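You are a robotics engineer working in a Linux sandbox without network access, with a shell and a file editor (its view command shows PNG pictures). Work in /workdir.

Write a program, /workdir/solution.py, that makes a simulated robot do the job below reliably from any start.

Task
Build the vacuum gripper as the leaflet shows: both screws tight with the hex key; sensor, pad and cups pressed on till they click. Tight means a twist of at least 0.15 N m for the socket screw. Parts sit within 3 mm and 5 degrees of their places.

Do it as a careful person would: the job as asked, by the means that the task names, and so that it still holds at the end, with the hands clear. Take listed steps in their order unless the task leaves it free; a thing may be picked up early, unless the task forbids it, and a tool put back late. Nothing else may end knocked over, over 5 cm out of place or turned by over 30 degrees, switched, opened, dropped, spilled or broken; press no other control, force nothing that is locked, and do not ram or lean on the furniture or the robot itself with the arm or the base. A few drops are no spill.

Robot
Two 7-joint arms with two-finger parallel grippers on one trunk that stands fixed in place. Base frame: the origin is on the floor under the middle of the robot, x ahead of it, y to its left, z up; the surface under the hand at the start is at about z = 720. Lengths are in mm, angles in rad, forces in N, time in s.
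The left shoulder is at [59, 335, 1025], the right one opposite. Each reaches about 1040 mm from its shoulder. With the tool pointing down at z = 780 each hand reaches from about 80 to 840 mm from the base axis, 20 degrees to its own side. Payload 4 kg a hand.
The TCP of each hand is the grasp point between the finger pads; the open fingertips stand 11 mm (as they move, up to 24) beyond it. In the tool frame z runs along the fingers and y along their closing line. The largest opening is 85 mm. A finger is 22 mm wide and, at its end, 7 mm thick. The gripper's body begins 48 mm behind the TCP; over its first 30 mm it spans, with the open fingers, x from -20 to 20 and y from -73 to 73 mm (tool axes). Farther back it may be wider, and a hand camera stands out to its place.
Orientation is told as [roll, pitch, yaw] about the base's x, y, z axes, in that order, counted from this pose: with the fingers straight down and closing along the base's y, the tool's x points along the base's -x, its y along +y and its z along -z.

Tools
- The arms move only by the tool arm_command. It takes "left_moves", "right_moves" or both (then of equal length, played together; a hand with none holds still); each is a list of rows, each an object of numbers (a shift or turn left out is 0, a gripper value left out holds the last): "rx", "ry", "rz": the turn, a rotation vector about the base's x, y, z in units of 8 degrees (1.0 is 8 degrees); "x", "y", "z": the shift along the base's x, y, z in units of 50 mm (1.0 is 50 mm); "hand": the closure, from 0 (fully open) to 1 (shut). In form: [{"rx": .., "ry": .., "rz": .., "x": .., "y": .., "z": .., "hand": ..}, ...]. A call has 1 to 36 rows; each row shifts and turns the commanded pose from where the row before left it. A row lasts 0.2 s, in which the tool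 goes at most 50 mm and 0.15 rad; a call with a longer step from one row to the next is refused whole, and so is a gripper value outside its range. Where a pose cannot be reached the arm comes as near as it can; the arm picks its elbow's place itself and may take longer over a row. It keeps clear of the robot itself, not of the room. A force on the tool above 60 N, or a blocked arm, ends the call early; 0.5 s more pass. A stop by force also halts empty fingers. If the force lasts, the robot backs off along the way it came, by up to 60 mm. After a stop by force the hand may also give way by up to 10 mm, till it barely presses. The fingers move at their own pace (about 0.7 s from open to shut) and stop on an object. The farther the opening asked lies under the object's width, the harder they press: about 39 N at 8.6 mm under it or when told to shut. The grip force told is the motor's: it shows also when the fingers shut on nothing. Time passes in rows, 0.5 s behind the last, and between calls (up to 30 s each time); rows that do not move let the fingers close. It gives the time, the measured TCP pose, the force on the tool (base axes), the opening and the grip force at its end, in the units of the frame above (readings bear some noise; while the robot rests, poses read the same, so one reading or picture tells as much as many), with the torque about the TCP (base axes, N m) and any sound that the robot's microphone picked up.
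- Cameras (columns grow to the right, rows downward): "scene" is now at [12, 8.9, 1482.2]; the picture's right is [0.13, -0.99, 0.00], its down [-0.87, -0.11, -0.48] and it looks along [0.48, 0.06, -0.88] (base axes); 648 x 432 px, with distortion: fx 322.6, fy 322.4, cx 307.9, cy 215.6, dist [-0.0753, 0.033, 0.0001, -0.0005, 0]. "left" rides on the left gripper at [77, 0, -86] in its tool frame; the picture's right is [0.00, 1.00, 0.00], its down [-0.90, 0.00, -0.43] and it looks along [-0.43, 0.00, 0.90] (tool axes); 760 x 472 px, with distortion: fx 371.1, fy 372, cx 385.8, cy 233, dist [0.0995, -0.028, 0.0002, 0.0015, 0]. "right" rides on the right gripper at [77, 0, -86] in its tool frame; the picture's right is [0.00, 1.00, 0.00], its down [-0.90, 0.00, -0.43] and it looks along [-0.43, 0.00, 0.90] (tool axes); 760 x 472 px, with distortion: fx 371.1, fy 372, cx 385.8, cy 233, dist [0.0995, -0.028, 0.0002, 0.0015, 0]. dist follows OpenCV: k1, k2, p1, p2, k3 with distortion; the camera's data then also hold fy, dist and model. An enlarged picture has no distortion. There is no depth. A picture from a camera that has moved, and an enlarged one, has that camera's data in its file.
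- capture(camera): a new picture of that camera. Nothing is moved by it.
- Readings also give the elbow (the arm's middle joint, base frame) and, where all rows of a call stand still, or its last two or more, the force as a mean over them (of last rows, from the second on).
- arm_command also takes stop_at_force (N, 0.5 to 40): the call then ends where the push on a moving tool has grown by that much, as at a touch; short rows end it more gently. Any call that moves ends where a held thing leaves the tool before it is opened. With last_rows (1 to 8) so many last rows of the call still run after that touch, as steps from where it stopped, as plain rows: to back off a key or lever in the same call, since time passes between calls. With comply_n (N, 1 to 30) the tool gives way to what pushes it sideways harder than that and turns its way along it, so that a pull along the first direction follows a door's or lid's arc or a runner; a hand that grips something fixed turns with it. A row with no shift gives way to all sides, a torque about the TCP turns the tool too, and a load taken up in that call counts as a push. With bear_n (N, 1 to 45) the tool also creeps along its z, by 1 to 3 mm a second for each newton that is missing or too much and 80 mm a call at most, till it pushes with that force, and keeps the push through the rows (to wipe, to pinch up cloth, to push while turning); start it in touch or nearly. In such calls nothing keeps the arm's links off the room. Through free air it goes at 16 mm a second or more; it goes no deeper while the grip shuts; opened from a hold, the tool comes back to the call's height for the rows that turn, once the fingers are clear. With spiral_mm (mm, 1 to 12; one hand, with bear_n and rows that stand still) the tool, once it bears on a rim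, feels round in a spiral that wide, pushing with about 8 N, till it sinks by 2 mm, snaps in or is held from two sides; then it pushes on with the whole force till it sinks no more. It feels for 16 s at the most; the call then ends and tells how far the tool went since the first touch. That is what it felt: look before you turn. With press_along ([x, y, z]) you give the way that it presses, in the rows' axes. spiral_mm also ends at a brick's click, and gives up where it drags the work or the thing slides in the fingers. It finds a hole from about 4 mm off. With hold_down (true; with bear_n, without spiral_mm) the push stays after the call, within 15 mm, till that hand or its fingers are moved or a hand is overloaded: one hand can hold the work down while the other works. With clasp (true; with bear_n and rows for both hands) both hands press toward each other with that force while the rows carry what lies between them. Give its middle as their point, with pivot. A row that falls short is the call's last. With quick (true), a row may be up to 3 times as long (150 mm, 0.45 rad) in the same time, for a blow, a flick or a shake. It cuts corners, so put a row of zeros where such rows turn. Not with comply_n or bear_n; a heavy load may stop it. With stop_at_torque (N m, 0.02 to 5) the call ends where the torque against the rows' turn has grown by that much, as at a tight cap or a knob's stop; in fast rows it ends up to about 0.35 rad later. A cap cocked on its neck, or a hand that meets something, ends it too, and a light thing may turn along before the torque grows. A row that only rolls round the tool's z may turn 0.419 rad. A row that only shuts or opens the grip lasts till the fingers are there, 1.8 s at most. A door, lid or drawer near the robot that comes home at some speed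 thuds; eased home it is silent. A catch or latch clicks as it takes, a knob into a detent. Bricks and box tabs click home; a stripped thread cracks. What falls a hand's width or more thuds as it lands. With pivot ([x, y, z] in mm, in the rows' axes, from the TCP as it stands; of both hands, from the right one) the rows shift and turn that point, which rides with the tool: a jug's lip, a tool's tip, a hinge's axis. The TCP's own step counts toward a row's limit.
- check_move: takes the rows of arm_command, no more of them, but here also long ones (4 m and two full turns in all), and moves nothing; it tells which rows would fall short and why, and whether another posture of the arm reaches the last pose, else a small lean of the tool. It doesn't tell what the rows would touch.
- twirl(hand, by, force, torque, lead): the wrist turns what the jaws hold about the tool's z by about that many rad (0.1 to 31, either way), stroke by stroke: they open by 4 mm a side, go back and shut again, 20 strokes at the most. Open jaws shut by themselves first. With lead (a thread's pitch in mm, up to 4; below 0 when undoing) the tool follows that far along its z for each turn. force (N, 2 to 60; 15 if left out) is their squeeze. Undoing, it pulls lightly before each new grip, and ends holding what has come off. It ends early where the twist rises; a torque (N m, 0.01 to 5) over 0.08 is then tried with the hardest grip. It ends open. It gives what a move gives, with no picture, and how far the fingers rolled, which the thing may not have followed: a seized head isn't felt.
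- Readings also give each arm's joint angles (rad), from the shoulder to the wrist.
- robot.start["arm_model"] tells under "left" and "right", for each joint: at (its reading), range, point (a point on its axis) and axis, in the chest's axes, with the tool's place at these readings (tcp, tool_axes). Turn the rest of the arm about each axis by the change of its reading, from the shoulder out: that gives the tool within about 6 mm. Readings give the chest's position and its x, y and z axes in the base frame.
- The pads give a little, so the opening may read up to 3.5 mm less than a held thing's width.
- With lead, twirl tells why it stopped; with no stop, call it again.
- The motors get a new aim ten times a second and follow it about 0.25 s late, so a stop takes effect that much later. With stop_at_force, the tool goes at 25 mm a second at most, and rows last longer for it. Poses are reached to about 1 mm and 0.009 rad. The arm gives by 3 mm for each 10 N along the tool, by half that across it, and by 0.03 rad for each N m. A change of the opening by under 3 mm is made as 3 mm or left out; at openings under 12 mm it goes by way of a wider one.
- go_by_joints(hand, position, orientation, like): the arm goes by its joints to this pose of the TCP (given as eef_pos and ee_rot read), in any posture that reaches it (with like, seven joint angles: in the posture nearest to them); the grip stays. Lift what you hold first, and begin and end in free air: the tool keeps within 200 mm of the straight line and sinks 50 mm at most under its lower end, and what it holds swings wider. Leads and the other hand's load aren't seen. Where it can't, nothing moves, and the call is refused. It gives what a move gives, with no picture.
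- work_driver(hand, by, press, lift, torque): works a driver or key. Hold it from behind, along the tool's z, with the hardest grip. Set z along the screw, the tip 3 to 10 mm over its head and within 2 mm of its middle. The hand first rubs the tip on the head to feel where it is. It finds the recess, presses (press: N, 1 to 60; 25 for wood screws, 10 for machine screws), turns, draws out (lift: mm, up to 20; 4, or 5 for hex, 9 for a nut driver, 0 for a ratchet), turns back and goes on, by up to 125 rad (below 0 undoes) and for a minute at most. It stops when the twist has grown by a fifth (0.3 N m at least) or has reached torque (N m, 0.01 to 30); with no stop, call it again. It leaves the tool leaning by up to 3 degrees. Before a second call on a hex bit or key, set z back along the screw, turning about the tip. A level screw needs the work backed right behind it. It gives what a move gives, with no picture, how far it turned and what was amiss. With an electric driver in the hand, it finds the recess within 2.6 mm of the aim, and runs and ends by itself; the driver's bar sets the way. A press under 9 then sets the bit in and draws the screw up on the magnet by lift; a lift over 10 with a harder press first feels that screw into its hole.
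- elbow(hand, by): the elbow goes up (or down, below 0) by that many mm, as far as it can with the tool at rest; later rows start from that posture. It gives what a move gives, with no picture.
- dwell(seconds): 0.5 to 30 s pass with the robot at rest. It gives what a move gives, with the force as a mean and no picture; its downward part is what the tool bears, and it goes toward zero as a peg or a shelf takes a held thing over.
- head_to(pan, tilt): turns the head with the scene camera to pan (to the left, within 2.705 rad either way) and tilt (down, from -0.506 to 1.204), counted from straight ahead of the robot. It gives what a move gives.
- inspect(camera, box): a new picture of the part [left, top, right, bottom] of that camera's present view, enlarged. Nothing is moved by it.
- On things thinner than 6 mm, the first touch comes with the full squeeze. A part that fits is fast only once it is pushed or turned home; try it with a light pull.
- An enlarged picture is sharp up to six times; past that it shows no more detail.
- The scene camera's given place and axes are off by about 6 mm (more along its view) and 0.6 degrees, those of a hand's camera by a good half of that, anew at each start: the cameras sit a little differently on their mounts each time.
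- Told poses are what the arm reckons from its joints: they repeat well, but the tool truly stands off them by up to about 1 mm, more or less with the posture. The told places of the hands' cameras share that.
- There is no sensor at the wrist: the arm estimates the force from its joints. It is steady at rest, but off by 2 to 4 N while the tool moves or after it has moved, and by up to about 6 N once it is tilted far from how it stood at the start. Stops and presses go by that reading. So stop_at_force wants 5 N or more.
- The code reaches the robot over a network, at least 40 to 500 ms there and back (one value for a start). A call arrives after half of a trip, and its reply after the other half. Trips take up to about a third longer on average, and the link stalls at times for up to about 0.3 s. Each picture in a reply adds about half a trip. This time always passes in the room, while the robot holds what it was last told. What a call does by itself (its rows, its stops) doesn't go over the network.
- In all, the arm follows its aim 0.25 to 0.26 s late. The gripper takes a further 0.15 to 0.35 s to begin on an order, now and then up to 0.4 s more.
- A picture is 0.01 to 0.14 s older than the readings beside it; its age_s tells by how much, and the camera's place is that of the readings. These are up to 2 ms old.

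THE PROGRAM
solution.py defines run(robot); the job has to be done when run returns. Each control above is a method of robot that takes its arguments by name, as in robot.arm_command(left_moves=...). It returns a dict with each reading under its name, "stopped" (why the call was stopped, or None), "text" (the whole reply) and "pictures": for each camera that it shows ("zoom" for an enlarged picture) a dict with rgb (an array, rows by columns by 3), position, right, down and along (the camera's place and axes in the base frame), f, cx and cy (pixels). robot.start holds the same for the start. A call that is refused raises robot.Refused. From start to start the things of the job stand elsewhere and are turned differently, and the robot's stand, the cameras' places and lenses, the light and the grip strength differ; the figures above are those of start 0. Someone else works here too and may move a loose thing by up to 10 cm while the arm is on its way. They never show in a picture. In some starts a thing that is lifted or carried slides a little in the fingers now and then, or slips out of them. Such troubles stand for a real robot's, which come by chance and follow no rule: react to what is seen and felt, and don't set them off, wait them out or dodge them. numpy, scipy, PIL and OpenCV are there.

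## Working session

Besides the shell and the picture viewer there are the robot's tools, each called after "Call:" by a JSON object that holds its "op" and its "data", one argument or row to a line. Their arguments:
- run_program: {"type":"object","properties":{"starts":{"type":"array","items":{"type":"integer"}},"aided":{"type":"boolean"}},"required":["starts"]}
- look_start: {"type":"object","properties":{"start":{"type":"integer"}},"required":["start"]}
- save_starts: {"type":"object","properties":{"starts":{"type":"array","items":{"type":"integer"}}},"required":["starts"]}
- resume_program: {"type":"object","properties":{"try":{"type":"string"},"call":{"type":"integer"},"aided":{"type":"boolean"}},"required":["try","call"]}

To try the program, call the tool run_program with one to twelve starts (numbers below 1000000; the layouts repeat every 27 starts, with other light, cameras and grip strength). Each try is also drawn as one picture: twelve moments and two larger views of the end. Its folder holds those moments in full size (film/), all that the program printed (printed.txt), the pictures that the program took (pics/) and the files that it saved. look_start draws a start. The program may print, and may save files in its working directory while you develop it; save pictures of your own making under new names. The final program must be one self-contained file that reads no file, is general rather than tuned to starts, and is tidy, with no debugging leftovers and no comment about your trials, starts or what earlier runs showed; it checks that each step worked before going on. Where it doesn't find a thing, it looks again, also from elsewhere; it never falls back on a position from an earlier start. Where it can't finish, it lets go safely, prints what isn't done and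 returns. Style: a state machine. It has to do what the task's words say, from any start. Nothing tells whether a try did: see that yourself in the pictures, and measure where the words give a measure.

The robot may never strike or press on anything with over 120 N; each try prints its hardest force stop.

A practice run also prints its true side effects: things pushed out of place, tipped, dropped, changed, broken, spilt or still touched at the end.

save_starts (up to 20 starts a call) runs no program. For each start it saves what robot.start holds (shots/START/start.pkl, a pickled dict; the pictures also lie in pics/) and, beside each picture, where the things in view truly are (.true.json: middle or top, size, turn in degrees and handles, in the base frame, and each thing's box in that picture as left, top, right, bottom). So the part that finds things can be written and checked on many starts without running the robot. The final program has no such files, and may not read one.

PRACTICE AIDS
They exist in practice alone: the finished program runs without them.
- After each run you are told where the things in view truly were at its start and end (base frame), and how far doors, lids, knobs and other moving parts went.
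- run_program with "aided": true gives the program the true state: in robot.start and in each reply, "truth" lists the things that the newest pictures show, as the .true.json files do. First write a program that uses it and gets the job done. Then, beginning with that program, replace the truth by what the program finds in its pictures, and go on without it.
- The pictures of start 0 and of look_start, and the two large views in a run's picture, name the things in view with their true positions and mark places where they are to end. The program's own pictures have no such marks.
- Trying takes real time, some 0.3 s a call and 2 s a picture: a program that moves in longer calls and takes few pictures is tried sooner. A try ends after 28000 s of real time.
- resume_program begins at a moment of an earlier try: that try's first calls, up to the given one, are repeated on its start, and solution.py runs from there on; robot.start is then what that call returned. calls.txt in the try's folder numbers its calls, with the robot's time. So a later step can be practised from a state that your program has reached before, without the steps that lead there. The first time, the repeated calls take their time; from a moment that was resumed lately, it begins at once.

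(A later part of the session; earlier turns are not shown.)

```bash
cd /workdir && cat src/d_arm.py src/e_view.py
```

```text
# ---------------------------------------------------------------------------------------------
# The arms
# ---------------------------------------------------------------------------------------------

UPPER_ARM, FOREARM, WRIST_TO_TCP = 420.8, 314.3, 309.5


class Trouble(Exception):
    """A step did not work and is worth another try."""


class Slipped(Trouble):
    """The held thing seems to have left the fingers."""


def tool_turn(lean, yaw):
    """The tool's orientation: turned by yaw about the vertical, then leaned by a rotation vector."""
    return turn(lean) @ turn(np.multiply.outer(yaw, UP)) @ DOWNWARD


def lean_and_yaw(R):
    """The inverse of tool_turn."""
    lean = swing(-UP, R[..., 2])
    upright = turn(-lean) @ R @ DOWNWARD
    return lean, np.arctan2(upright[..., 1, 0], upright[..., 0, 0])


class Arm:
    """One arm with its gripper. Its natural yaw has the hand camera on the side far from the shoulder."""

    def __init__(self, robot, name):
        self.robot, self.name = robot, name
        self.side = 1 if name == "left" else -1
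        self.shoulder = np.array([59.0, 335.0 * self.side, 1025.0])
        self.reply = robot.start
        self.sounds, self.at_rest = "", True

    def read(self, what):
        return self.reply[f"{self.name}_{what}"]

    @property
    def pose(self):
        return Pose(self.read("eef_pos"), Rotation.from_euler("xyz", self.read("ee_rot")).as_matrix() @ DOWNWARD)

    @property
    def opening(self):
        return self.read("opening")

    @property
    def force(self):
        return np.array(self.read("wrist_force"))

    @property
    def parking(self):
        p = np.array([470.0, 340.0 * self.side, 1010.0])
        return Pose(p, self.leaning(p))

    def parked_other(self):
        """The room that the other hand takes up while it is parked."""
        x, y, z = self.parking.p
        return post(x + 20, -y, z - 30, z + 400, 110)

    def azimuth(self, p):
        return np.arctan2(p[..., 1] - self.shoulder[1], p[..., 0] - self.shoulder[0])

    def leaning(self, p, lean=0.0, twist=0.0):
        """The orientation at p that leans away from the shoulder, twisted from the natural yaw."""
        a = self.azimuth(p)
        return tool_turn(np.multiply.outer(-lean, heading(a + np.pi / 2)), a + np.pi + twist)

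    def strain(self, p, R):
        """How awkward tool poses are with the elbow up; infinite where the arm cannot take them."""
        z = R[..., 2]
        span = p - WRIST_TO_TCP * z - self.shoulder
        reach = np.linalg.norm(span, axis=-1)
        out = unit(span)
        across = unit(np.cross(UP, out))
        cos = np.clip((UPPER_ARM ** 2 + reach ** 2 - FOREARM ** 2) / (2 * UPPER_ARM * reach), -1, 1)[..., None]
        forearm = unit(span - UPPER_ARM * (cos * out + np.sqrt(1 - cos ** 2) * np.cross(out, across)))
        roll = abs(np.arctan2((z * across).sum(-1), (z * np.cross(across, forearm)).sum(-1)))
        bend = angle(z, forearm)
        spin = angle(R[..., 1], np.cross(z, forearm))
        twist = abs(wrap(lean_and_yaw(R)[1] - self.azimuth(p) - np.pi))
        excess = [(reach - 690) / 25, (420 - reach) / 40, (0.55 - bend) / 0.2, (bend - 1.75) / 0.15,
                  (spin - 1.7) / 0.5, roll / 1.3, twist / 2.2]
        able = ((reach > 345) & (reach < 731) & (bend > 0.25) & (bend < 1.97)
                & (roll < 1.9) & (spin < 2.55) & (twist < 2.55))
        return np.where(able, sum(np.maximum(e, 0) ** 2 for e in excess), np.inf)

    def within_reach(self, pose, reach=715.0):
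        """The pose, drawn toward the shoulder if the arm would have to stretch for it."""
        span = pose.p - WRIST_TO_TCP * pose.axis - self.shoulder
        excess = np.hypot(*span[:2]) - np.sqrt(reach ** 2 - span[2] ** 2)
        return pose + -max(excess, 0) * unit(span * [1, 1, 0])

    def between(self, start, goal, step, twist_near=0.0):
        """Poses from start to goal, a row apart, on the side of the turn that the wrist allows."""
        (lean0, yaw0), (lean1, yaw1) = lean_and_yaw(start.R), lean_and_yaw(goal.R)
        middle0, middle1 = self.azimuth(start.p) + np.pi + twist_near, self.azimuth(goal.p) + np.pi
        yaw0, yaw1 = middle0 + wrap(yaw0 - middle0), middle1 + wrap(yaw1 - middle1)
        turned = np.hypot(np.linalg.norm(lean1 - lean0), yaw1 - yaw0)
        n = int(np.ceil(max(1, np.linalg.norm(goal.p - start.p) / step, turned / 0.13)))
        return [Pose(start.p + t * (goal.p - start.p), tool_turn(lean0 + t * (lean1 - lean0), yaw0 + t * (yaw1 - yaw0)))
                for t in np.arange(1, n + 1) / n]

    def rows(self, legs):
        """Rows of arm_command for legs of (goal pose, mm per row), from where the tool stands."""
        rows, last, twist = [], self.pose, -self.side * self.read("joint angles")[6]
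        for goal, step in legs:
            for pose in self.between(last, goal, step, twist):
                spin = Rotation.from_matrix(pose.R @ last.R.T).as_rotvec() / np.radians(8)
                values = [*(pose.p - last.p) / 50, *spin]
                rows.append(dict(zip(("x", "y", "z", "rx", "ry", "rz"), map(float, values))))
                last = pose
            twist = 0.0
        return rows

    def call(self, tool, **arguments):
        self.reply = getattr(self.robot, tool)(**arguments)
        self.at_rest = tool == "dwell"
        self.sounds += "".join(line for line in self.reply["text"].split("\n") if line.startswith("heard"))
        if "left the tool" in (self.reply["stopped"] or ""):
            raise Slipped("the fingers have closed further on the part")
        return self.reply["stopped"]

    def play(self, rows, **options):
        """Plays the rows; tells why they were stopped, if they were."""
        for i in range(0, len(rows), 36):
            stopped = self.call("arm_command", **{self.name + "_moves": rows[i:i + 36]}, **options)
            if stopped:
                return stopped
        return None

    def rest(self):
        """Waits till the last move has died away."""
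        if not self.at_rest:
            self.call("dwell", seconds=0.5)

    def off(self, goal):
        """The tool's distance from the goal, with a turn counted at a lever of 100 mm."""
        pose = self.pose
        return np.linalg.norm(pose.p - goal.p) + 100 * Rotation.from_matrix(pose.R @ goal.R.T).magnitude()

    def go(self, legs, width=None):
        """Moves through free air, and sets the opening on the way."""
        rows = self.rows(legs)
        if width is not None:
            rows[0]["hand"] = float(np.clip(1 - width / STROKE, 0, 1))
        stopped = self.play(rows)
        goal = legs[-1][0]
        if not stopped and self.off(goal) > 8:
            stopped = self.play(self.rows([(goal, 25)]))
        if stopped or self.off(goal) > 12:
            raise Trouble(f"the {self.name} arm did not get to its goal ({stopped})")

    def settle(self, goal, tolerance=0.5):
        """Takes out what is left of the error after a move."""
        for gain in (1.0, 0.7, 0.7):
            pose = self.pose
            if np.linalg.norm(pose.p - goal.p) < tolerance and self.off(goal) < tolerance + 0.8:
                return
            self.play(self.rows([(Pose(pose.p + gain * (goal.p - pose.p), goal.R), 8)]) + [{}])

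    def feel(self, goal, force=6.0, step=4.0):
        """Moves slowly to the goal or to a touch; tells how far it stayed short along the way."""
        way = unit(goal.p - self.pose.p)
        self.play(self.rows([(goal, step)]), stop_at_force=force)
        return float((goal.p - self.pose.p) @ way)

    def set_width(self, width):
        """Opens or shuts the fingers. A soft part that gives way in them is taken for one that has left."""
        with contextlib.suppress(Slipped):
            self.play([{"hand": float(np.clip(1 - width / STROKE, 0, 1))}])

    def raise_elbow(self):
        """Brings the elbow back up if it has swung out to the side."""
        pose = self.pose
        across = unit(np.cross(UP, pose.p - WRIST_TO_TCP * pose.axis - self.shoulder))
        if abs((self.read("elbow") - self.shoulder) @ across) > 90:
            self.call("elbow", hand=self.name, by=200)


# ---------------------------------------------------------------------------------------------
# Pictures
# ---------------------------------------------------------------------------------------------

def camera_pose(picture):
    return Pose(picture["position"], np.array([picture["right"], picture["down"], picture["along"]]).T)


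def misplacement(error):
    """The pose that a vector of three shifts and three turns (at a lever of 200 mm) stands for."""
    return Pose(error[:3], turn(error[3:] / 200))


class View:
    """A picture without distortion, with its camera and the hand's solids.

    table is the table's colour as this camera shows it; all colours are judged against it.
    """

    def __init__(self, picture, error=np.zeros(6), hand=(), shrink=1, table=np.full(3, 100.0)):
        rgb = cv2.resize(np.float32(picture["rgb"]), None, fx=1 / shrink, fy=1 / shrink, interpolation=cv2.INTER_AREA)
        self.f = picture["f"] / shrink
        self.centre = (np.array([picture["cx"], picture["cy"]]) + 0.5) / shrink - 0.5
        self.size = np.array(rgb.shape[1::-1])
        self.told = camera_pose(picture)
        self.pose = self.told @ misplacement(error)
        self.hand = list(hand)
        soft, table = cv2.GaussianBlur(rgb, (0, 0), 0.8), np.float32(table)
        self.colours = soft[::4, ::4].copy()
        self.tone = np.sqrt(soft * 100 / table[1] + 4)
        red, self.light, blue = cv2.split(np.log(soft + 6) - np.log(table + 6))
        self.redness, self.blueness = red - self.light, blue - self.light

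    def project(self, points):
        c = self.pose.local(points)
        return c[..., :2] / np.maximum(c[..., 2:], 1) * self.f + self.centre

    def rays(self, pixels):
        flat = (np.asarray(pixels, float) - self.centre) / self.f
        return unit(np.concatenate([flat, np.ones_like(flat[..., :1])], -1) @ self.pose.R.T)

    def on_level(self, pixels, z):
        rays = self.rays(pixels)
        return self.pose.p + rays * (z - self.pose.p[2]) / rays[..., 2:]

    def scale(self, point):
        """Pixels per mm at this point."""
        return self.f / self.pose.local(point)[2]

    def inside(self, pixels, border=3):
        return ((pixels > border) & (pixels < self.size - 1 - border)).all(-1)

    def cover(self, solids, grow=0.0):
        """The mask of the pixels on which these solids lie."""
        mask = np.zeros(self.light.shape, np.uint8)
        for solid in solids:
            corners = solid.corners(grow)
            if self.pose.local(corners)[:, 2].min() < 20:
                corners = Solid(solid.pose, solid.half + grow, solid.round).skin(15)
                corners = corners[self.pose.local(corners)[:, 2] > 20]
            if len(corners):
                cv2.fillConvexPoly(mask, cv2.convexHull(np.int32(self.project(corners) * 4)), 1, shift=2)
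        return mask > 0


def sample(image, pixels):
    """The image's values at a two-dimensional array of pixel places."""
    return cv2.remap(image, np.float32(pixels), None, cv2.INTER_LINEAR, borderMode=cv2.BORDER_REPLICATE)


class Camera:
    """The camera of one hand; error is how it sits off its told place, table is the table's colour in it."""

    def __init__(self, arm):
        picture = arm.robot.start["pictures"][arm.name]
        self.arm = arm
        self.mount = arm.pose.inverse() @ camera_pose(picture)
        self.f, self.centre = picture["f"], np.array([picture["cx"], picture["cy"]])
        self.size = np.array(picture["rgb"].shape[1::-1])
        self.error, self.table = np.zeros(6), np.full(3, 100.0)

    def shoot(self, point, field, shrink=1):
        """An enlarged picture that is centred on the point and about field mm high there."""
        self.arm.rest()
        tool = self.arm.pose
        c = (tool @ self.mount @ misplacement(self.error)).local(point)
        flat = c[:2] / c[2]
        middle = self.centre + self.f * flat * (1 + 0.1 * flat @ flat)
        half = self.size / 2 * np.clip(self.f * field / c[2] / self.size[1], 1 / 6, 1)
        middle = np.clip(middle, half, self.size - half)
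        reply = self.arm.robot.inspect(camera=self.arm.name, box=[int(x) for x in (*middle - half, *middle + half)])
        hand = [s.moved(tool) for s in hand_solids(round(self.arm.opening))[:8]]
        return View(reply["pictures"]["zoom"], self.error, hand, shrink, self.table)

    def vantages(self, point, sights, distance):
        """For each line of sight, the best tool pose to look at the point from, and its cost."""
        lean, twist = (a.ravel() for a in np.meshgrid(np.arange(-0.1, 0.65, 0.1), np.arange(-1.8, 1.81, 0.3)))
        R = self.arm.leaning(point, lean, twist)
        turned = Rotation.from_matrix(R @ self.arm.pose.R.T).magnitude()
        found = []
        for sight in sights:
            p = point - distance * sight - R @ self.mount.p
            c = sight @ (R @ self.mount.R)
            right, down = c[:, 0] / c[:, 2], c[:, 1] / c[:, 2]
            cost = (self.arm.strain(p, R) + (right / 0.4) ** 4 + ((down + 0.18) / 0.2) ** 4 + 0.5 * turned
                    + np.linalg.norm(p - self.arm.pose.p, axis=1) / 500)
            best = cost.argmin()
            found.append((cost[best], Pose(p[best], R[best])))
        return found


def sight_lines(slant, count=12):
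    """Lines of sight that slant from straight down toward all sides."""
    return [np.sin(slant) * heading(a) - np.cos(slant) * UP for a in np.arange(count) * 2 * np.pi / count]
```

```bash
cd /workdir && cat src/f_fit.py src/g_kinds.py
```

```text
# ---------------------------------------------------------------------------------------------
# Fitting a thing's edges to pictures
# ---------------------------------------------------------------------------------------------

class Shot:
    """A view that is made ready for one thing near a given place.

    tint tells for each pixel how much it looks like that thing; screens are solids that may hide it.
    """

    def __init__(self, view, place, radius, tint=None, screens=(), tint_edges=0.0):
        self.view, self.tint = view, tint
        self.tone = np.dstack([view.tone, tint * tint_edges]).astype(np.float32) if tint_edges else view.tone
        way = place + np.linspace(0, 1, 30)[:, None] * (view.pose.p - place)
        fingers = [Solid(s.pose, s.half + 0.9, s.round) for s in view.hand]
        screens = [s for s in [*screens, *fingers] if Obstacles([s]).gap(way, radius + 9) < radius + 8]
        self.screens = Obstacles(screens) if screens else None

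    def shows(self, points):
        shown = self.view.inside(self.view.project(points))
        return shown & ~self.screens.hide(points, self.view.pose.p) if self.screens else shown

    def edges(self, shape, pose):
        """The shape's edges in the view: points in the room, their pixels, and their normals in the picture."""
        edges = shape.outline(pose.local(self.view.pose.p))
        edges = edges[self.shows(pose(edges[:, :3]))]
        points = pose(edges[:, :3])
        pixels = self.view.project(points)
        along = unit(self.view.project(points + 0.1 * edges[:, 3:6] @ pose.R.T) - pixels)
        return points, pixels, along[:, ::-1] * [-1, 1]

    def tinted(self, shape, pose):
        """How much the picture looks like the thing where its coloured body should show (None if hidden)."""
        points = pose(shape.core)
        points = points[self.shows(points)]
        return float(sample(self.tint, self.view.project(points)[None]).mean()) if len(points) > 5 else None


def nearest_edges(tone, pixels, normals, span):
    """For each pixel: how far along its normal the picture's edge lies, and how clear that edge is (0 to 1)."""
    steps = np.arange(-np.ceil(span) - 1.5, np.ceil(span) + 1.6, 0.5)
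    across = pixels[:, None] + normals[:, None] * steps[:, None]
    along = (normals[:, ::-1] * [-1, 1])[:, None]
    left, middle, right = (sample(tone, across + k * along) for k in (-1.5, 0, 1.5))
    profile = (left + middle + right) / 3
    slope = np.linalg.norm(profile[:, 2:] - profile[:, :-2], axis=2)
    slant = np.linalg.norm(left - right, axis=2)[:, 1:-1] / 3
    peak = (slope[:, 1:-1] >= slope[:, 2:]) & (slope[:, 1:-1] > slope[:, :-2])
    clear = np.clip(slope - slant, 0, None)[:, 1:-1] * peak
    best = (np.sqrt(clear) * np.exp(-0.5 * (steps[2:-2] / span) ** 2)).argmax(1)
    row = np.arange(len(best))
    a, b, c = slope[row, best], slope[row, best + 1], slope[row, best + 2]
    offset = steps[best + 2] + 0.5 * np.clip(0.5 * (a - c) / (a - 2 * b + c - 1e-6), -1, 1)
    return offset, np.clip((clear[row, best] - 0.06) / 0.2, 0, 1)


def fit(shape, pose, shots, spans, slack, frame=np.eye(3), error=None):
    """Moves the pose till the shape's edges lie on those in the shots.

    spans: how far (mm) edges are looked for, round by round. slack: how far the pose may be off,
    as three shifts and three turns along the frame's axes. If a camera error is given, it is
    fitted too, in place. Returns the pose, the share of its visible edges that were found, and their number.
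    """
    slack = np.r_[slack, [4.0] * 6] if error is not None else np.array(slack, float)
    moved = np.zeros(len(slack))
    found = count = 0
    for span in [*spans, None]:
        middle = pose(shape.middle)
        rows, offsets, weights = [np.zeros((0, len(slack)))], [[]], [[]]
        for shot in shots:
            points, pixels, normals = shot.edges(shape, pose)
            if len(points) == 0:
                continue
            view, scale = shot.view, shot.view.scale(middle)
            offset, clear = nearest_edges(shot.tone, pixels, normals, max((span or 0.4) * scale, 1.5))
            if span is None:
                found += (clear * (abs(offset) < max(0.4 * scale, 1.0))).sum()
                count += len(points)
                continue
            c = view.pose.local(points)
            n = np.c_[normals, -(normals * c[:, :2]).sum(1) / c[:, 2]] * (view.f / scale) / c[:, 2:]
            room = n @ view.pose.R.T
            columns = [room @ frame, np.cross(points - middle, room) @ frame]
            rows.append(np.hstack(columns + ([] if error is None else [-n, np.cross(n, c) / 200])))
            offsets.append(offset / scale)
            weights.append(clear)
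        if span is None:
            return pose, found / max(count, 1), count
        J, r, clear = np.vstack(rows) * slack, np.concatenate(offsets), np.concatenate(weights)
        step = np.zeros(len(slack))
        for _ in range(4):
            w = clear / (1 + ((r - J @ step) / (0.1 + span / 3)) ** 2) / (0.4 + span / 3) ** 2
            step = np.linalg.solve(J.T @ (w[:, None] * J) + np.eye(len(slack)), J.T @ (w * r) - moved)
        moved += step
        step = step * slack
        R = turn(frame @ step[3:6]) @ pose.R
        pose = Pose(middle + frame @ step[:3] - R @ shape.middle, R)
        if error is not None:
            error += step[6:]
            for shot in shots:
                shot.view.pose = shot.view.told @ misplacement(error)


def edge_directions(tone, blur):
    """Two maps that tell the direction of edges (as a doubled angle), with strong and faint ones alike."""
    gx, gy = cv2.Sobel(tone, cv2.CV_32F, 1, 0, scale=1 / 8), cv2.Sobel(tone, cv2.CV_32F, 0, 1, scale=1 / 8)
    xx, yy, xy = (gx * gx).sum(2), (gy * gy).sum(2), (gx * gy).sum(2)
    return [cv2.GaussianBlur(m / (xx + yy + 0.06), (0, 0), blur) for m in (xx - yy, 2 * xy)]


def guesses(shape, shots, middle, attitudes, radius, height):
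    """Tries the shape in each attitude all round the given middle; gives (score, pose), the best first."""
    cell = max(0.7, shape.radius / 45)
    ticks = np.arange(-radius, radius + 0.1, max(cell * 1.3, radius / 16))
    grid = np.stack(np.meshgrid(ticks, ticks, np.arange(-height, height + 0.1, 2.2 * cell)), -1).reshape(-1, 3)
    half = int((shape.radius + 4) / cell)
    wide = half + int(np.hypot(radius * 1.42, height) / cell) + 2
    scores = np.zeros((len(attitudes), len(grid)))
    for shot in shots:
        view = shot.view
        zoom, centre = view.scale(middle) * cell, view.project(middle)
        patch = centre + zoom * np.stack(np.meshgrid(*[np.arange(-wide, wide + 1)] * 2), -1)
        nearer = np.linalg.norm(middle - view.pose.p) - shape.middle[2]
        shown = shot.shows((view.pose.p + view.rays(patch) * nearer).reshape(-1, 3)).reshape(patch.shape[:2])
        maps = edge_directions(shot.tone, zoom) + ([] if shot.tint is None else [shot.tint])
        maps = [np.float32(sample(m, patch) * shown) for m in maps]
        shifts = ((view.project(middle + grid) - centre) / zoom + wide - half)[:, None]
        for k, R in enumerate(attitudes):
            pose = Pose(middle - R @ shape.middle, R)
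            edges = shape.outline(pose.local(view.pose.p))
            pixels = view.project(pose(edges[:, :3]))
            along = unit(view.project(pose(edges[:, :3] + 0.1 * edges[:, 3:6])) - pixels)
            at = tuple(np.clip(np.int32((pixels - centre) / zoom + half + 0.5), 0, 2 * half).T[::-1])
            kernels = np.zeros((3, 2 * half + 1, 2 * half + 1), np.float32)
            np.add.at(kernels[0], at, (along[:, 1] ** 2 - along[:, 0] ** 2) / len(pixels))
            np.add.at(kernels[1], at, -2 * along[:, 0] * along[:, 1] / len(pixels))
            if shot.tint is not None:
                for solid in shape.coloured:
                    corners = (view.project(pose(solid.corners())) - centre) / zoom + half
                    cv2.fillConvexPoly(kernels[2], cv2.convexHull(np.int32(corners * 4)), 1, shift=2)
                rim = cv2.dilate(kernels[2], np.ones((7, 7))) - kernels[2]
                kernels[2] = 0.6 * (kernels[2] / kernels[2].sum() - rim / rim.sum())
            match = sum(cv2.matchTemplate(m, kernel, cv2.TM_CCORR) for m, kernel in zip(maps, kernels))
            scores[k] += sample(match, shifts)[:, 0] / len(shots)
    best = [(s.max(), Pose(middle + grid[s.argmax()] - R @ shape.middle, R)) for s, R in zip(scores, attitudes)]
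    return sorted(best, key=lambda guess: -guess[0])


# ---------------------------------------------------------------------------------------------
# The kinds of loose things: how they look and how they may lie
# ---------------------------------------------------------------------------------------------

def ramp(x, none, full):
    return np.clip((x - none) / (full - none), 0, 1)


def blurred(image, sigma):
    return cv2.GaussianBlur(image, (0, 0), sigma)


def orange(view, scale):
    return ramp(view.redness, 0.7, 0.95) * ramp(view.redness + 0.35 * view.blueness, 0.55, 0.7)


def yellow(view, scale):
    return ramp(view.blueness, -0.35, -0.8) * ramp(view.redness, 0.25, 0.4) * ramp(view.redness, 0.72, 0.65)


def brass(view, scale):
    return ramp(view.blueness, -0.3, -0.5) * ramp(view.redness, 0.55, 0.65) * ramp(view.redness, 1.0, 0.9)


def blue(view, scale):
    return ramp(view.blueness, 0.12, 0.3) * ramp(view.redness, 0.35, 0.15)


def green(view, scale):
    return ramp(view.blueness, -0.15, -0.35) * ramp(view.redness, 0.2, 0.0)


def black(view, scale):
    return ramp(view.light, -0.9, -1.4) * ramp(view.redness, 0.85, 0.7) * ramp(view.blueness, 0.3, 0.15)


def white(view, scale):
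    """Grey, and lighter than what lies round it."""
    small = cv2.resize(view.light, None, fx=0.5 / scale, fy=0.5 / scale, interpolation=cv2.INTER_AREA)
    ground = cv2.resize(cv2.morphologyEx(small, cv2.MORPH_OPEN, np.ones((29, 29))), tuple(view.size))
    grey = ramp(abs(view.redness - 0.42), 0.25, 0.12) * ramp(view.blueness, -0.35, -0.2)
    return grey * ramp(view.light - ground, 0.15, 0.35) * ramp(view.light, -0.2, 0.0)


def wiry(view, scale):
    """Full of fine bright and dark lines, as a coil of steel wire is."""
    green_tone = view.tone[..., 1]
    fine = np.minimum(abs(green_tone - blurred(green_tone, 0.8 * scale)), 0.55)
    steely = (ramp(view.blueness, -0.55, -0.35) * ramp(view.blueness, 0.35, 0.2) * ramp(view.redness, 0.9, 0.75)
              * ramp(blurred(view.light, scale), -1.3, -0.9))
    return ramp(blurred(fine * np.float32(steely), 0.8 * scale), 0.08, 0.22)


def attitudes(tilts, step):
    """Orientations of a round thing whose axis is tilted by these angles toward all sides."""
    return [turn(t * heading(a)) for t in tilts
            for a in np.linspace(0, 2 * np.pi, max(1, int(2 * np.pi * np.sin(t) / step)), endpoint=False)]


def yaws(step, span=np.pi, first=np.eye(3)):
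    return [turn(UP * a) @ first for a in np.arange(-span, span, step)]


ANY_WAY = attitudes(np.linspace(0, np.pi, 11), 0.3)
UPRIGHT = [np.eye(3)]


class Kind:
    """A kind of loose thing.

    lies: sets of orientations to try, the likelier set first. patch: the least and the most
    area (mm2) of its colour. proof: the share of its edges that a true sighting shows at least.
    """

    def __init__(self, name, shape, colour, lies, patch, grain, proof, tint_edges=4.0, round_=True):
        self.name, self.shape, self.colour, self.lies, self.grain = name, shape, colour, lies, grain
        self.patch, self.proof, self.tint_edges, self.round = patch, proof, tint_edges, round_
        self.big = bool(shape.radius > 45)
        self.field, self.shrink = max(64, 2.3 * shape.radius + 25), 1 if self.big else 2

    def shots(self, views, place, screens):
        return [Shot(v, place, self.shape.radius + 10, np.float32(self.colour(v, v.scale(place))), screens, self.tint_edges)
                for v in views]


KINDS = {kind.name: kind for kind in (
    Kind("plate", PLATE, brass, [yaws(0.07)], (120, 900), 9, 0.3, 0.0, False),
    Kind("gasket", GASKET, green, [yaws(0.08)], (1800, 9000), 8, 0.45, round_=False),
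    Kind("key", KEY, green, [yaws(0.15, np.pi / 2), yaws(0.1, first=turn([1.65, 0, 0]))], (500, 3500), 6, 0.3, round_=False),
    Kind("pad", PAD, white, [UPRIGHT, ANY_WAY], (500, 3600), 10, 0.45, 0.0),
    Kind("sensor", SENSOR, yellow, [ANY_WAY], (70, 900), 5, 0.4),
    Kind("screw", SCREW, black, [attitudes([1.1, 1.42, 1.75], 0.22), ANY_WAY], (70, 700), 4, 0.4, 0.0),
    Kind("collar", COLLAR, orange, [UPRIGHT, attitudes([0.25, 0.5, 0.8, 1.2, 1.57], 0.3)], (50, 1200), 2, 0.45),
    Kind("cup", CUP, blue, [attitudes([0, np.pi], 1), ANY_WAY], (60, 1600), 2, 0.45),
    Kind("spring", SPRING, wiry, [UPRIGHT, attitudes([1.57], 0.25), attitudes([0.3, 0.6], 0.25)], (45, 700), 7, 0.35, 0.0))}

TIP = Kind("tip of the key", KEY_TIP, black, [], None, None, 0.4, 0.0)
SPANS = [2.0, 1.4, 1.0, 0.7, 0.5]


def merit(kind, pose, shots, least_tint=0.0):
    """How well the shots bear out a thing of this kind at this pose, from 0 to 1."""
    _, share, count = fit(kind.shape, pose, shots, [], [0] * 6)
    tints = [t for t in (shot.tinted(kind.shape, pose) for shot in shots) if t is not None]
    shown = count / sum(len(kind.shape.outline(pose.local(shot.view.pose.p))) for shot in shots)
    return share * float(ramp(shown, 0.05, 0.5)) * float(np.clip(1.3 * np.mean(tints or [0]), least_tint, 1))


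def recognise(kind, views, place, bench, *but, quick=False):
    """The pose of a thing of this kind near the place, and its merit; but are things to be left out of account."""
    shape, shots, ground = kind.shape, kind.shots(views, place, bench.screens(*but)), bench.obstacles(*but)
    best = (None, 0.0)
    for lies in kind.lies:
        for _, pose in guesses(shape, shots, place, lies, *((30, 14) if kind.big else (12, 9)))[:2 if quick else 5]:
            free = fit(shape, pose, shots, [4, 3] * kind.big + SPANS, [3, 3, 3, 0.15, 0.15, 0.15])[0]
            for pose, favour in [(free, 1.0), *((flat, 1.12) for flat in rested(kind, free, shots, bench))]:
                gap = 0.0 if shape is KEY and bench.in_rack(pose) else ground.gap(pose(shape.skin))
                value = favour * merit(kind, pose, shots) * float(ramp(gap, 12, 2.3) * ramp(gap, -6, -1.5))
                best = max(best, (pose, value), key=lambda b: b[1])
        if best[1] > kind.proof + 0.3:
            break
    return best


def rested(kind, pose, shots, bench):
    """The pose as it is if the thing stands flat on the floor under it; none unless it nearly does."""
    shape, level = kind.shape, UP * np.sign(pose.axis[2])
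    R = turn(swing(pose.axis, level)) @ pose.R
    middle = pose(shape.middle)
    flat = np.array([*middle[:2], bench.floor_under(middle) + shape.middle[2]])
    if shape is KEY or angle(pose.axis, level) > 0.4 or abs(flat[2] - middle[2]) > 5:
        return []
    return [fit(shape, Pose(flat - R @ shape.middle, R), shots, SPANS[1:], [3, 3, 0, 0, 0, 0.1])[0]]
```

```bash
cd /workdir && cat src/h_bench.py src/i_plan.py src/j_seats.py
```

```text
# ---------------------------------------------------------------------------------------------
# The bench: what is known to stand where
# ---------------------------------------------------------------------------------------------

TABLE_TOP = box(0, 0, -50, 0, 900, 900)
WALLS = [box(480, 0, 0, 900, 100, 900), box(0, 740, 0, 900, 900, 100), box(0, -760, 0, 900, 900, 100)]


class Thing:
    """A thing that is to be handled. sure is false once it may have moved; seat is set once it is mounted."""

    def __init__(self, kind, pose, sure=True):
        self.kind, self.pose, self.sure, self.seat = kind, pose, sure, None

    @property
    def middle(self):
        return self.pose(self.kind.shape.middle)

    @property
    def solids(self):
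        return [s.moved(self.pose) for s in self.kind.shape.solids]


class Bench:
    """The stand with the fixtures that go with it, the leaflet (in the stand's frame) and the things found."""

    def __init__(self, stand, leaflet):
        self.stand, self.leaflet, self.things = stand, leaflet, []

    def fixed(self, solids):
        return [s.moved(self.stand) for s in solids]

    def sheet(self, margin):
        sheet = LEAFLET.solids[0]
        return self.fixed([Solid(self.leaflet @ sheet.pose, sheet.half + margin)])

    def screens(self, *but):
        """All that may hide something."""
        return (self.fixed(STAND.solids[1:] + [RACK, SOCKET]) + self.sheet(0)
                + [s for thing in self.things if thing not in but for s in thing.solids])

    def floors(self):
        return self.fixed([TABLE_TOP, *BASES])

    def floor_under(self, point):
        at = self.stand.local(point)
        return TABLE + max([2 * b.half[2] for b in BASES if (abs(at - b.pose.p) < b.half)[:2].all()] or [0])

    def hurdles(self, *but):
        """All that stands up from the floors."""
        return self.screens(*but) + self.sheet(9) + self.fixed(FITTINGS + WALLS)

    def obstacles(self, *but):
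        return Obstacles(self.floors() + self.hurdles(*but))

    def in_rack(self, key):
        """Whether the key at this pose stands in its hole, where it may lean a little."""
        return key.tilt < 0.15 and np.linalg.norm(key(17 * UP) - (self.stand @ KEY_HOME)(17 * UP)) < 4.5

    def bare_spot(self, thing, side):
        """The place on this side of the table that has the most room for the thing."""
        hurdles = Obstacles(self.hurdles(thing) + self.fixed(BASES))
        places = self.stand([(x, side * y, 6) for x in range(-290, -150, 20) for y in range(20, 330, 20)])
        return max(places, key=lambda place: hurdles.gap(place[None], thing.kind.shape.radius + 85)
                   - 0.1 * np.linalg.norm(place[:2] - (410, 90 * side)))

    def of_kind(self, kind):
        return [thing for thing in self.things if thing.kind is kind]


def find_stand(view):
    """The stand's rough place in a picture of the whole bench, by the pattern that the grey bases make."""
    cell = 3.0
    x, y = np.meshgrid(np.arange(250, 1050, cell), np.arange(-800, 800, cell), indexing="ij")
    redness = sample(view.redness - view.blueness / 2, view.project(np.stack([x, y, 0 * x + TABLE + 4], -1)))
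    grey = np.float32(ramp(redness - np.percentile(redness, 25), 0, 0.4))
    u, v = np.meshgrid(np.arange(-180, 181, cell), np.arange(-510, 511, cell), indexing="ij")
    outside = np.min([np.maximum(abs(u - b.pose.p[0]) - b.half[0], abs(v - b.pose.p[1]) - b.half[1]) for b in BASES], 0)
    pattern = np.float32(-np.clip(outside / 3, -1, 1) * (abs(outside) < 18))
    pattern[pattern < 0] *= -pattern[pattern > 0].sum() / pattern[pattern < 0].sum()
    match = cv2.matchTemplate(grey, pattern, cv2.TM_CCORR)
    at = np.unravel_index(match.argmax(), match.shape)
    return Pose((x[at] + 180, y[at] + 510, TABLE))


def find_leaflet(view, stand):
    """The leaflet's pose in the stand's frame, and the share of its border that bears it out."""
    shot = Shot(view, stand.p, 0)
    lies = [R for lean in (0.5, 0.56, 0.62) for R in yaws(0.04, 0.13, turn([0, lean, 0]))]
    fits = [fit(LEAFLET, pose, [shot], [9, 6, 4, 3, 2], [10, 10, 0, 0, 0.03, 0.05])
            for _, pose in guesses(LEAFLET, [shot], stand((238, 35, 126)), lies, 100, 0)[:6]]
    pose, share, _ = max(fits, key=lambda f: f[1])
    return stand.inverse() @ pose, share


def table_colour(views):
    """The table is the least red of what these views show."""
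    pixels = np.vstack([v.colours.reshape(-1, 3) for v in views])
    redness = np.concatenate([v.redness[::4, ::4].ravel() for v in views])
    return np.median(pixels[redness < np.percentile(redness, 30)], 0)


def calibrate(views, stand):
    """Fits the stand's pose and the camera's error to views from all sides; gives both and how well they fit."""
    shots = [Shot(view, stand.p, STAND.radius) for view in views]
    seen = [guesses(STAND, [shot], stand(STAND.middle), yaws(0.04, 0.1), 30, 0)[0][1].p for shot in shots]
    error = np.zeros(6)
    pose, share, _ = fit(STAND, Pose(np.median(seen, 0)), shots, [7, 6, 5, 4, 3, 2, 1.5, 1, 0.7, 0.5, 0.5],
                         [10, 10, 0, 0, 0, 0.05], error=error)
    return pose, error, share


def spots(kind, view, bench, thorough):
    """Places in the view where the kind's colour shows; unless thorough, not on any known thing."""
    scale = view.scale(view.on_level(view.size / 2, TABLE))
    others = [thing for thing in bench.things if thorough and thing.kind is not kind]
    known = view.hand + bench.screens(*others) + bench.fixed(BOLTS + [STAND_LABEL]) * (kind.colour is wiry)
    mask = np.uint8((kind.colour(view, scale) > 0.5) & ~view.cover(known, 2.0))
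    disc = cv2.getStructuringElement(cv2.MORPH_ELLIPSE, (int(kind.grain * scale) | 1,) * 2)
    mask = cv2.morphologyEx(cv2.morphologyEx(mask, cv2.MORPH_CLOSE, disc), cv2.MORPH_OPEN, disc)
    _, _, stats, centres = cv2.connectedComponentsWithStats(mask)
    ground, places = bench.obstacles(), []
    for area, centre in zip(stats[1:, 4] / scale ** 2, centres[1:]):
        if kind.patch[0] < area < kind.patch[1]:
            ray = np.array([view.on_level(centre, z) for z in np.arange(TABLE + 110, TABLE - 4, -2)])
            level = ray[ground.hide(ray, view.pose.p).argmax(), 2]
            places.append(view.on_level(centre, level + 3 + min(kind.shape.middle[2], 20 if kind.big else 8)))
    return places


def sightings(kinds, views, bench, thorough):
    """For each kind: where things of it seem to lie in these views, as (merit, place), the likeliest first."""
    found = {kind: [] for kind in kinds}
    for view in views:
        for kind in kinds:
            for place in spots(kind, view, bench, thorough):
                pose, value = recognise(kind, [view], place, bench, quick=True)
                found[kind].append((value, pose(kind.shape.middle) if value > kind.proof else place))
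    for seen in found.values():
        seen.sort(key=lambda s: -s[0])
        seen[:] = [s for i, s in enumerate(seen) if all(np.linalg.norm((s[1] - t[1])[:2]) > 11 for t in seen[:i])]
    return found


# ---------------------------------------------------------------------------------------------
# Planning grips. A thing gets to its seat in one carry or, if it has to be turned over or to
# change hands, in several, between which it rests on the table.
# ---------------------------------------------------------------------------------------------

STANDOFF = 45.0
PLAY = 9.0
CARRY_COST = 3.0


def pitched(pitches, spins=(0.0,)):
    """Tool orientations that close across a thing's z."""
    return [turn(UP * spin) @ turn([0, pitch, 0]) @ DOWNWARD for spin in spins for pitch in pitches]


class Hold:
    """A pair of faces to hold a thing by, width apart, from z0 to z1 and reach to each side of its axis.

    tools are the tool orientations for it, squeeze is how far the jaws are told to close past the width.
    """

    def __init__(self, width, z0, z1, tools, squeeze=9.0, reach=0.0, least=3.5, cost=0.0):
        self.width, self.z0, self.z1, self.tools = width, z0, z1, tools
        self.squeeze, self.reach, self.least, self.cost = squeeze, reach, least, cost

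    def grips(self, shape):
        """Each way to lay the finger pads on the faces, as (tool pose in the thing's frame, cost, hold)."""
        tip, middle = fingertip(self.width), UP * (self.z0 + self.z1) / 2
        levels = np.linspace(self.z0, self.z1, 21)[:, None] * UP
        for R in self.tools:
            face = levels + np.linspace(-self.reach, self.reach, 9)[:, None, None] * np.cross(R[:, 1], UP)
            for bite, shift in itertools.product((0.5, 2, 3.5, 6, 10), (0,) if shape is PLATE else (0, -4.5, 4.5, -8, 8)):
                tool = Pose(middle + R @ (shift, 0, bite - tip), R)
                x, _, z = tool.local(face).transpose(2, 0, 1)
                covered = ((abs(x) < 10) & (z < tip - 0.7)).any(0).mean() * (self.z1 - self.z0)
                if covered >= self.least and hand_body(int(self.width) + 3).gap(tool.local(shape.skin)) > 0.3:
                    short = max(1 - covered / min(self.z1 - self.z0, 12), 0)
                    yield tool, self.cost + 5 * short ** 2 + (shift / 12) ** 2 + (max(5 - bite, 0) / 6) ** 2, self


ALL_ROUND = pitched(np.radians(np.arange(-171, 181, 9)))
NEAR_UPRIGHT = np.radians([-24, -16, -8, 0, 8, 16, 24])

HOLDS = {
    "gasket": [Hold(76, 0, 4, pitched(NEAR_UPRIGHT, (0, np.pi)), 3.5, 31, 1.5),
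               Hold(62, 0, 4, pitched(NEAR_UPRIGHT, (np.pi / 2, -np.pi / 2)), 3.5, 38, 1.5)],
    "plate": [Hold(18, 8, 18, pitched(NEAR_UPRIGHT, np.arange(24) * np.pi / 12))],
    "key": [Hold(16, 86, 106, pitched([0.0], (0, np.pi)), 16, 35),
            Hold(70, 86, 106, pitched(np.radians(np.arange(-63, 64, 9)), (np.pi / 2, -np.pi / 2)), 9, 6, cost=4)],
    "screw": [Hold(13, 22, 30, ALL_ROUND)],
    "sensor": [Hold(16, 12, 34, ALL_ROUND, least=5)],
    "pad": [Hold(52, 18, 27, ALL_ROUND), Hold(22, 0, 11, ALL_ROUND)],
    "spring": [Hold(14, 0, 16, ALL_ROUND, least=6)],
    "collar": [Hold(18, 0, 10, ALL_ROUND)],
    "cup": [Hold(20, 10, 18.7, ALL_ROUND, 4)]}

RESTING_TILTS = {"screw": (1.42, 1.75), "sensor": (1.57,), "pad": (0, 0.87, 1.35), "spring": (0, 1.57),
                 "collar": (0, 1.57), "cup": (0, 1.4, 1.75), "plate": (0,), "gasket": (0,), "key": (1.62,)}


class Grips:
    """Grips as arrays: tool poses in the thing's frame (p, R), their costs and their holds."""

    def __init__(self, grips):
        tools, costs, self.holds = zip(*grips)
        self.p, self.R = np.array([t.p for t in tools]), np.array([t.R for t in tools])
        self.cost = np.array(costs)
        self.attitudes, first, self.attitude = np.unique(self.R, return_index=True, return_inverse=True, axis=0)
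        self.attitude, self.attitude_p = self.attitude.ravel(), self.p[first]
        self.hull = np.array([Pose(p, R)(hand_hull(int(hold.width))) for p, R, hold in zip(self.p, self.R, self.holds)])


@lru_cache(None)
def hand_hull(width):
    """The corners of the hand that come lowest, however it leans."""
    solids = hand_solids(width)
    return np.vstack([solids[i].corners() for i in (0, 1, 4, 7, 8, 10)])


@lru_cache(None)
def grips_of(name):
    return Grips([grip for hold in HOLDS[name] for grip in hold.grips(KINDS[name].shape)])


def steps(way, step):
    """Points along a way that is given as shifts from its start, with the length gone at each."""
    corners = np.array([np.zeros(3), *way])
    lengths = np.r_[0, np.cumsum(np.linalg.norm(np.diff(corners, axis=0), axis=1))]
    gone = np.arange(step, lengths[-1] + step, step)
    return zip(np.stack([np.interp(gone, lengths, c) for c in corners.T], 1), gone)


def ways_out(shape, pose, obstacles):
    """Ways to lift a thing clear, as lists of shifts: straight up if that is free, else sideways first."""
    points = pose(shape.skin)
    start = min(obstacles.gap(points), 0.5)

    def free(way):
        return all(obstacles.gap(points + shift, 3) > min(start - 0.8 + 0.12 * gone, 1.8) for shift, gone in steps(way, 2.5))

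    if free([UP * STANDOFF]):
        return [[UP * STANDOFF]]
    for far in (5, 12, 22, 36):
        ways = [[UP * lift, UP * lift + far * side, UP * STANDOFF + far * side] for lift in (4, 8, 1.5) for side in RING[::3]]
        ways = [way for way in ways if free(way)]
        if ways:
            return ways[:6]
    return []


class Stop:
    """A pose at which one arm may take a thing up or let it go, with the cost of each grip there.

    The costs begin as lower bounds; resolve makes that of one grip true by testing for collisions.
    """

    def __init__(self, arm, kind, grips, pose, ways, room, extra=0.0):
        self.arm, self.grips, self.ways, self.room = arm, grips, ways, room
        level = turn(UP * np.arctan2(pose.axis[1], pose.axis[0])) @ turn([0, pose.tilt, 0])
        self.poses = [Pose(pose.p, R) for R in level @ turn(np.arange(24)[:, None] * UP * np.pi / 12)] if kind.round else [pose]
        frames = np.array([pose.R for pose in self.poses])
        R = frames[None] @ grips.attitudes[:, None]
        p = pose.p + np.einsum("sij,gj->gsi", frames, grips.attitude_p)
        lean = angle(R[..., 2], -UP)
        strain = (arm.strain(p, R) + arm.strain(p + 40 * UP, R)) / 2 + lean ** 2 + (np.maximum(lean - 0.85, 0) / 0.17) ** 2
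        lowest = pose.p[2] + (grips.hull @ frames[:, 2].T).min(1)
        self.costs = np.where(lowest > TABLE + room.floor_gap, strain[grips.attitude] + extra, np.inf)
        self.least = self.costs.min(1)
        self.way_of = {}

    def tool(self, grip, spin):
        return self.poses[spin] @ Pose(self.grips.p[grip], self.grips.R[grip])

    def resolve(self, grip):
        """Tells whether the grip's cost was true already."""
        before = self.least[grip]
        while True:
            spin = self.costs[grip].argmin()
            if (grip, spin) in self.way_of or np.isinf(self.costs[grip, spin]):
                self.least[grip] = self.costs[grip, spin]
                return self.least[grip] == before
            cost, self.way_of[grip, spin] = self.room.cost(self.tool(grip, spin), self.grips.holds[grip].width, self.ways)
            self.costs[grip, spin] += cost

    def visit(self, grip):
        spin = self.costs[grip].argmin()
        return Visit(self.arm, self.poses[spin], self.tool(grip, spin), self.grips.holds[grip], self.way_of[grip, spin])


Visit = namedtuple("Visit", "arm pose tool hold way")


class Room:
    """The room that one arm has for handling one thing; daring lets it go closer to what is in the way."""

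    def __init__(self, bench, arm, *but, daring=0.0):
        self.floors = Obstacles(bench.floors())
        self.hurdles = Obstacles(bench.hurdles(*but) + [arm.parked_other()])
        self.floor_gap, self.least_gap = 1.2 - daring / 4, 1.0 - daring

    def cost(self, tool, width, ways):
        """The cost of the hand's coming and going at this tool pose, and the way for it with the thing."""
        gap = clearance(self.hurdles, tool, width + PLAY, 7)
        if gap < self.least_gap or min(clearance(self.floors, tool, w, 3) for w in (width, width + PLAY)) < self.floor_gap:
            return np.inf, None
        for back in (10, 25, STANDOFF):
            gap = min(gap, clearance(self.hurdles, tool + -back * tool.axis, width + PLAY, 7))
        for way in ways if gap >= self.least_gap else []:
            if all(clearance(self.hurdles, tool + shift, width, 3) >= self.least_gap for shift, _ in steps(way, 15)):
                return ((7 - gap) / 3.5) ** 2, way
        return np.inf, None


def cheapest(starts, rests, ends):
    """The cheapest chain of at most three carries from a start to an end.

    starts and ends are lists of stops; each rest is a list with one stop for each arm.
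    Gives the chain's cost and its first carry, as the visits to take the thing and to leave it.
    """
    stops = [stop for rest in rests for stop in rest]
    grips = starts[0].grips
    while True:
        leaving, chains = starts, [[(0.0, [])] * len(starts)]
        best = (np.inf, None)
        for depth in range(3 if rests else 1):
            arrivals = carries(leaving, chains[-1], ends + stops, grips)
            best = min([best, *arrivals[:len(ends)]], key=lambda a: a[0])
            either = iter(arrivals[len(ends):])
            at_rests = [min([next(either) for _ in rest], key=lambda a: a[0]) for rest in rests]
            leaving = stops
            chains.append([chain for chain, rest in zip(at_rests, rests) for _ in rest])
        cost, chain = best
        if np.isinf(cost):
            return cost, None, None
        if all([stop.resolve(grip) for *pair, grip in chain for stop in pair]):
            first, second, grip = chain[0]
            return cost, first.visit(grip), second.visit(grip)


def carries(sources, chains, targets, grips):
    """For each target, the cheapest of the chains to the sources with one more carry added, as (cost, chain)."""
    found = {}
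    for arm in {stop.arm for stop in targets}:
        own = [i for i, stop in enumerate(sources) if stop.arm is arm]
        if own:
            costs = np.array([sources[i].least + chains[i][0] for i in own])
            found[arm] = costs.min(0) + grips.cost + CARRY_COST, np.array(own)[costs.argmin(0)]
    arrivals = []
    for target in targets:
        costs, source = found.get(target.arm, (np.inf, None))
        costs = costs + target.least
        grip = costs.argmin()
        if np.isinf(costs[grip]):
            arrivals.append((np.inf, None))
        else:
            arrivals.append((costs[grip], chains[source[grip]][1] + [(sources[source[grip]], target, grip)]))
    return arrivals


def resting_poses(bench, thing):
    """Poses in which the thing may be laid on free spots of the table."""
    shape, poses = thing.kind.shape, []
    for place in (bench.bare_spot(thing, side) for side in (-1, 1)):
        for tilt in RESTING_TILTS[thing.kind.name]:
            for R in yaws(np.pi / 6, first=turn([0, tilt, 0])) if tilt or not thing.kind.round else UPRIGHT:
                pose = Pose(place - R @ shape.middle, R)
                poses.append(pose + UP * (TABLE + 1.0 - pose(shape.skin)[:, 2].min()))
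    return poses


def plan(bench, arms, thing, goals, ignored=(), daring=0.0):
    """The cost of bringing the thing to one of the goals, and the first carry for it.

    goals are pairs of a pose and an extra cost; with none, the thing is only to be laid aside.
    """
    kind, grips = thing.kind, grips_of(thing.kind.name)
    rooms = {arm: Room(bench, arm, thing, *ignored, daring=daring) for arm in arms}
    ways = ways_out(kind.shape, thing.pose, bench.obstacles(thing, *ignored)) or [[UP * STANDOFF]] * (daring > 0)

    def stops(pose, ways, extra=0.0):
        return [Stop(arm, kind, grips, pose, ways, rooms[arm], extra) for arm in arms]

    starts = stops(thing.pose, ways)
    ends = [stop for pose, extra in goals for stop in stops(pose, [[UP * STANDOFF]], extra)]
    direct = cheapest(starts, [], ends) if ends else (np.inf,)
    if direct[0] < 2 * CARRY_COST + 1.5:
        return direct
    rests = [stops(pose, [[UP * STANDOFF]], 0.3 * pose.tilt * (not goals)) for pose in resting_poses(bench, thing)]
    return cheapest(starts, rests, ends) if ends else cheapest(starts, [], sum(rests, []))


def best_visit(bench, arm, thing, grips, goals, daring=0.0):
    """The best visit of this arm to one of the goals with one of these grips, or None."""
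    room = Room(bench, arm, thing, daring=daring)
    stops = [Stop(arm, thing.kind, Grips(grips), pose, [[UP * STANDOFF]], room, extra) for pose, extra in goals]
    while True:
        stop = min(stops, key=lambda stop: stop.least.min())
        grip = stop.least.argmin()
        if np.isinf(stop.least[grip]):
            return None
        if stop.resolve(grip):
            return stop.visit(grip)


# ---------------------------------------------------------------------------------------------
# The seats, in the order of the leaflet
# ---------------------------------------------------------------------------------------------

PLATE_LEVEL = 49.2
SCREW_TRAVEL = 6.8
SCREW_PITCH = 1.25


class Seat:
    """Where a thing belongs, in the frame of the mounted plate.

    entry is how far above its seat the thing first meets its pin or hole; drops are the heights
    at which it may be let go, the best first; click tells that it has to be pressed home.
    """

    def __init__(self, kind, place, entry, drops, click=False):
        self.kind, self.place, self.entry, self.drops, self.click = KINDS[kind], place, entry, drops, click
        self.name = f"{kind} at ({place[0]:.0f}, {place[1]:.0f})" if any(place[:2]) else kind

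    def pose(self, plate):
        return plate @ Pose(self.place)

    def goals(self, plate):
        """The poses in which the thing may be let go, with their extra costs."""
        shape = self.kind.shape
        alike = [Pose()]
        if self.kind.name in ("spring", "collar"):
            alike.append(Pose(2 * shape.middle, turn([np.pi, 0, 0])))
        return [((self.pose(plate) + UP * drop) @ way, 0.4 * i) for i, drop in enumerate(self.drops) for way in alike]


GASKET_SEAT = Seat("gasket", (0, 0, 45 - PLATE_LEVEL), 12, (4.5, 6.5))
PLATE_SEAT = Seat("plate", (0, 0, 0), 7.8, (0.5,))
SCREW_SEATS = [Seat("screw", (x, y, -7.2), 15.2, (1.5, 5, 8)) for x, y in SCREW_HOLES]
LATER_SEATS = ([Seat("sensor", (*SENSOR_HOLE, -4), 12, (1.5, 5), True), Seat("pad", (0, 0, 20), 8, (1,), True)]
               + [Seat("spring", (x, y, 7.6), 33.4, (4, 10, 16)) for x, y in STEMS]
               + [Seat("collar", (x, y, 23.8), 17.2, (2, 7)) for x, y in STEMS]
               + [Seat("cup", (x, y, 34.3), 6.7, (1,), True) for x, y in STEMS])
KEY_SEAT = Seat("key", KEY_HOME.p - UP * PLATE_LEVEL, 33, (3,))
SEATS = [GASKET_SEAT, PLATE_SEAT, *SCREW_SEATS, *LATER_SEATS]
```

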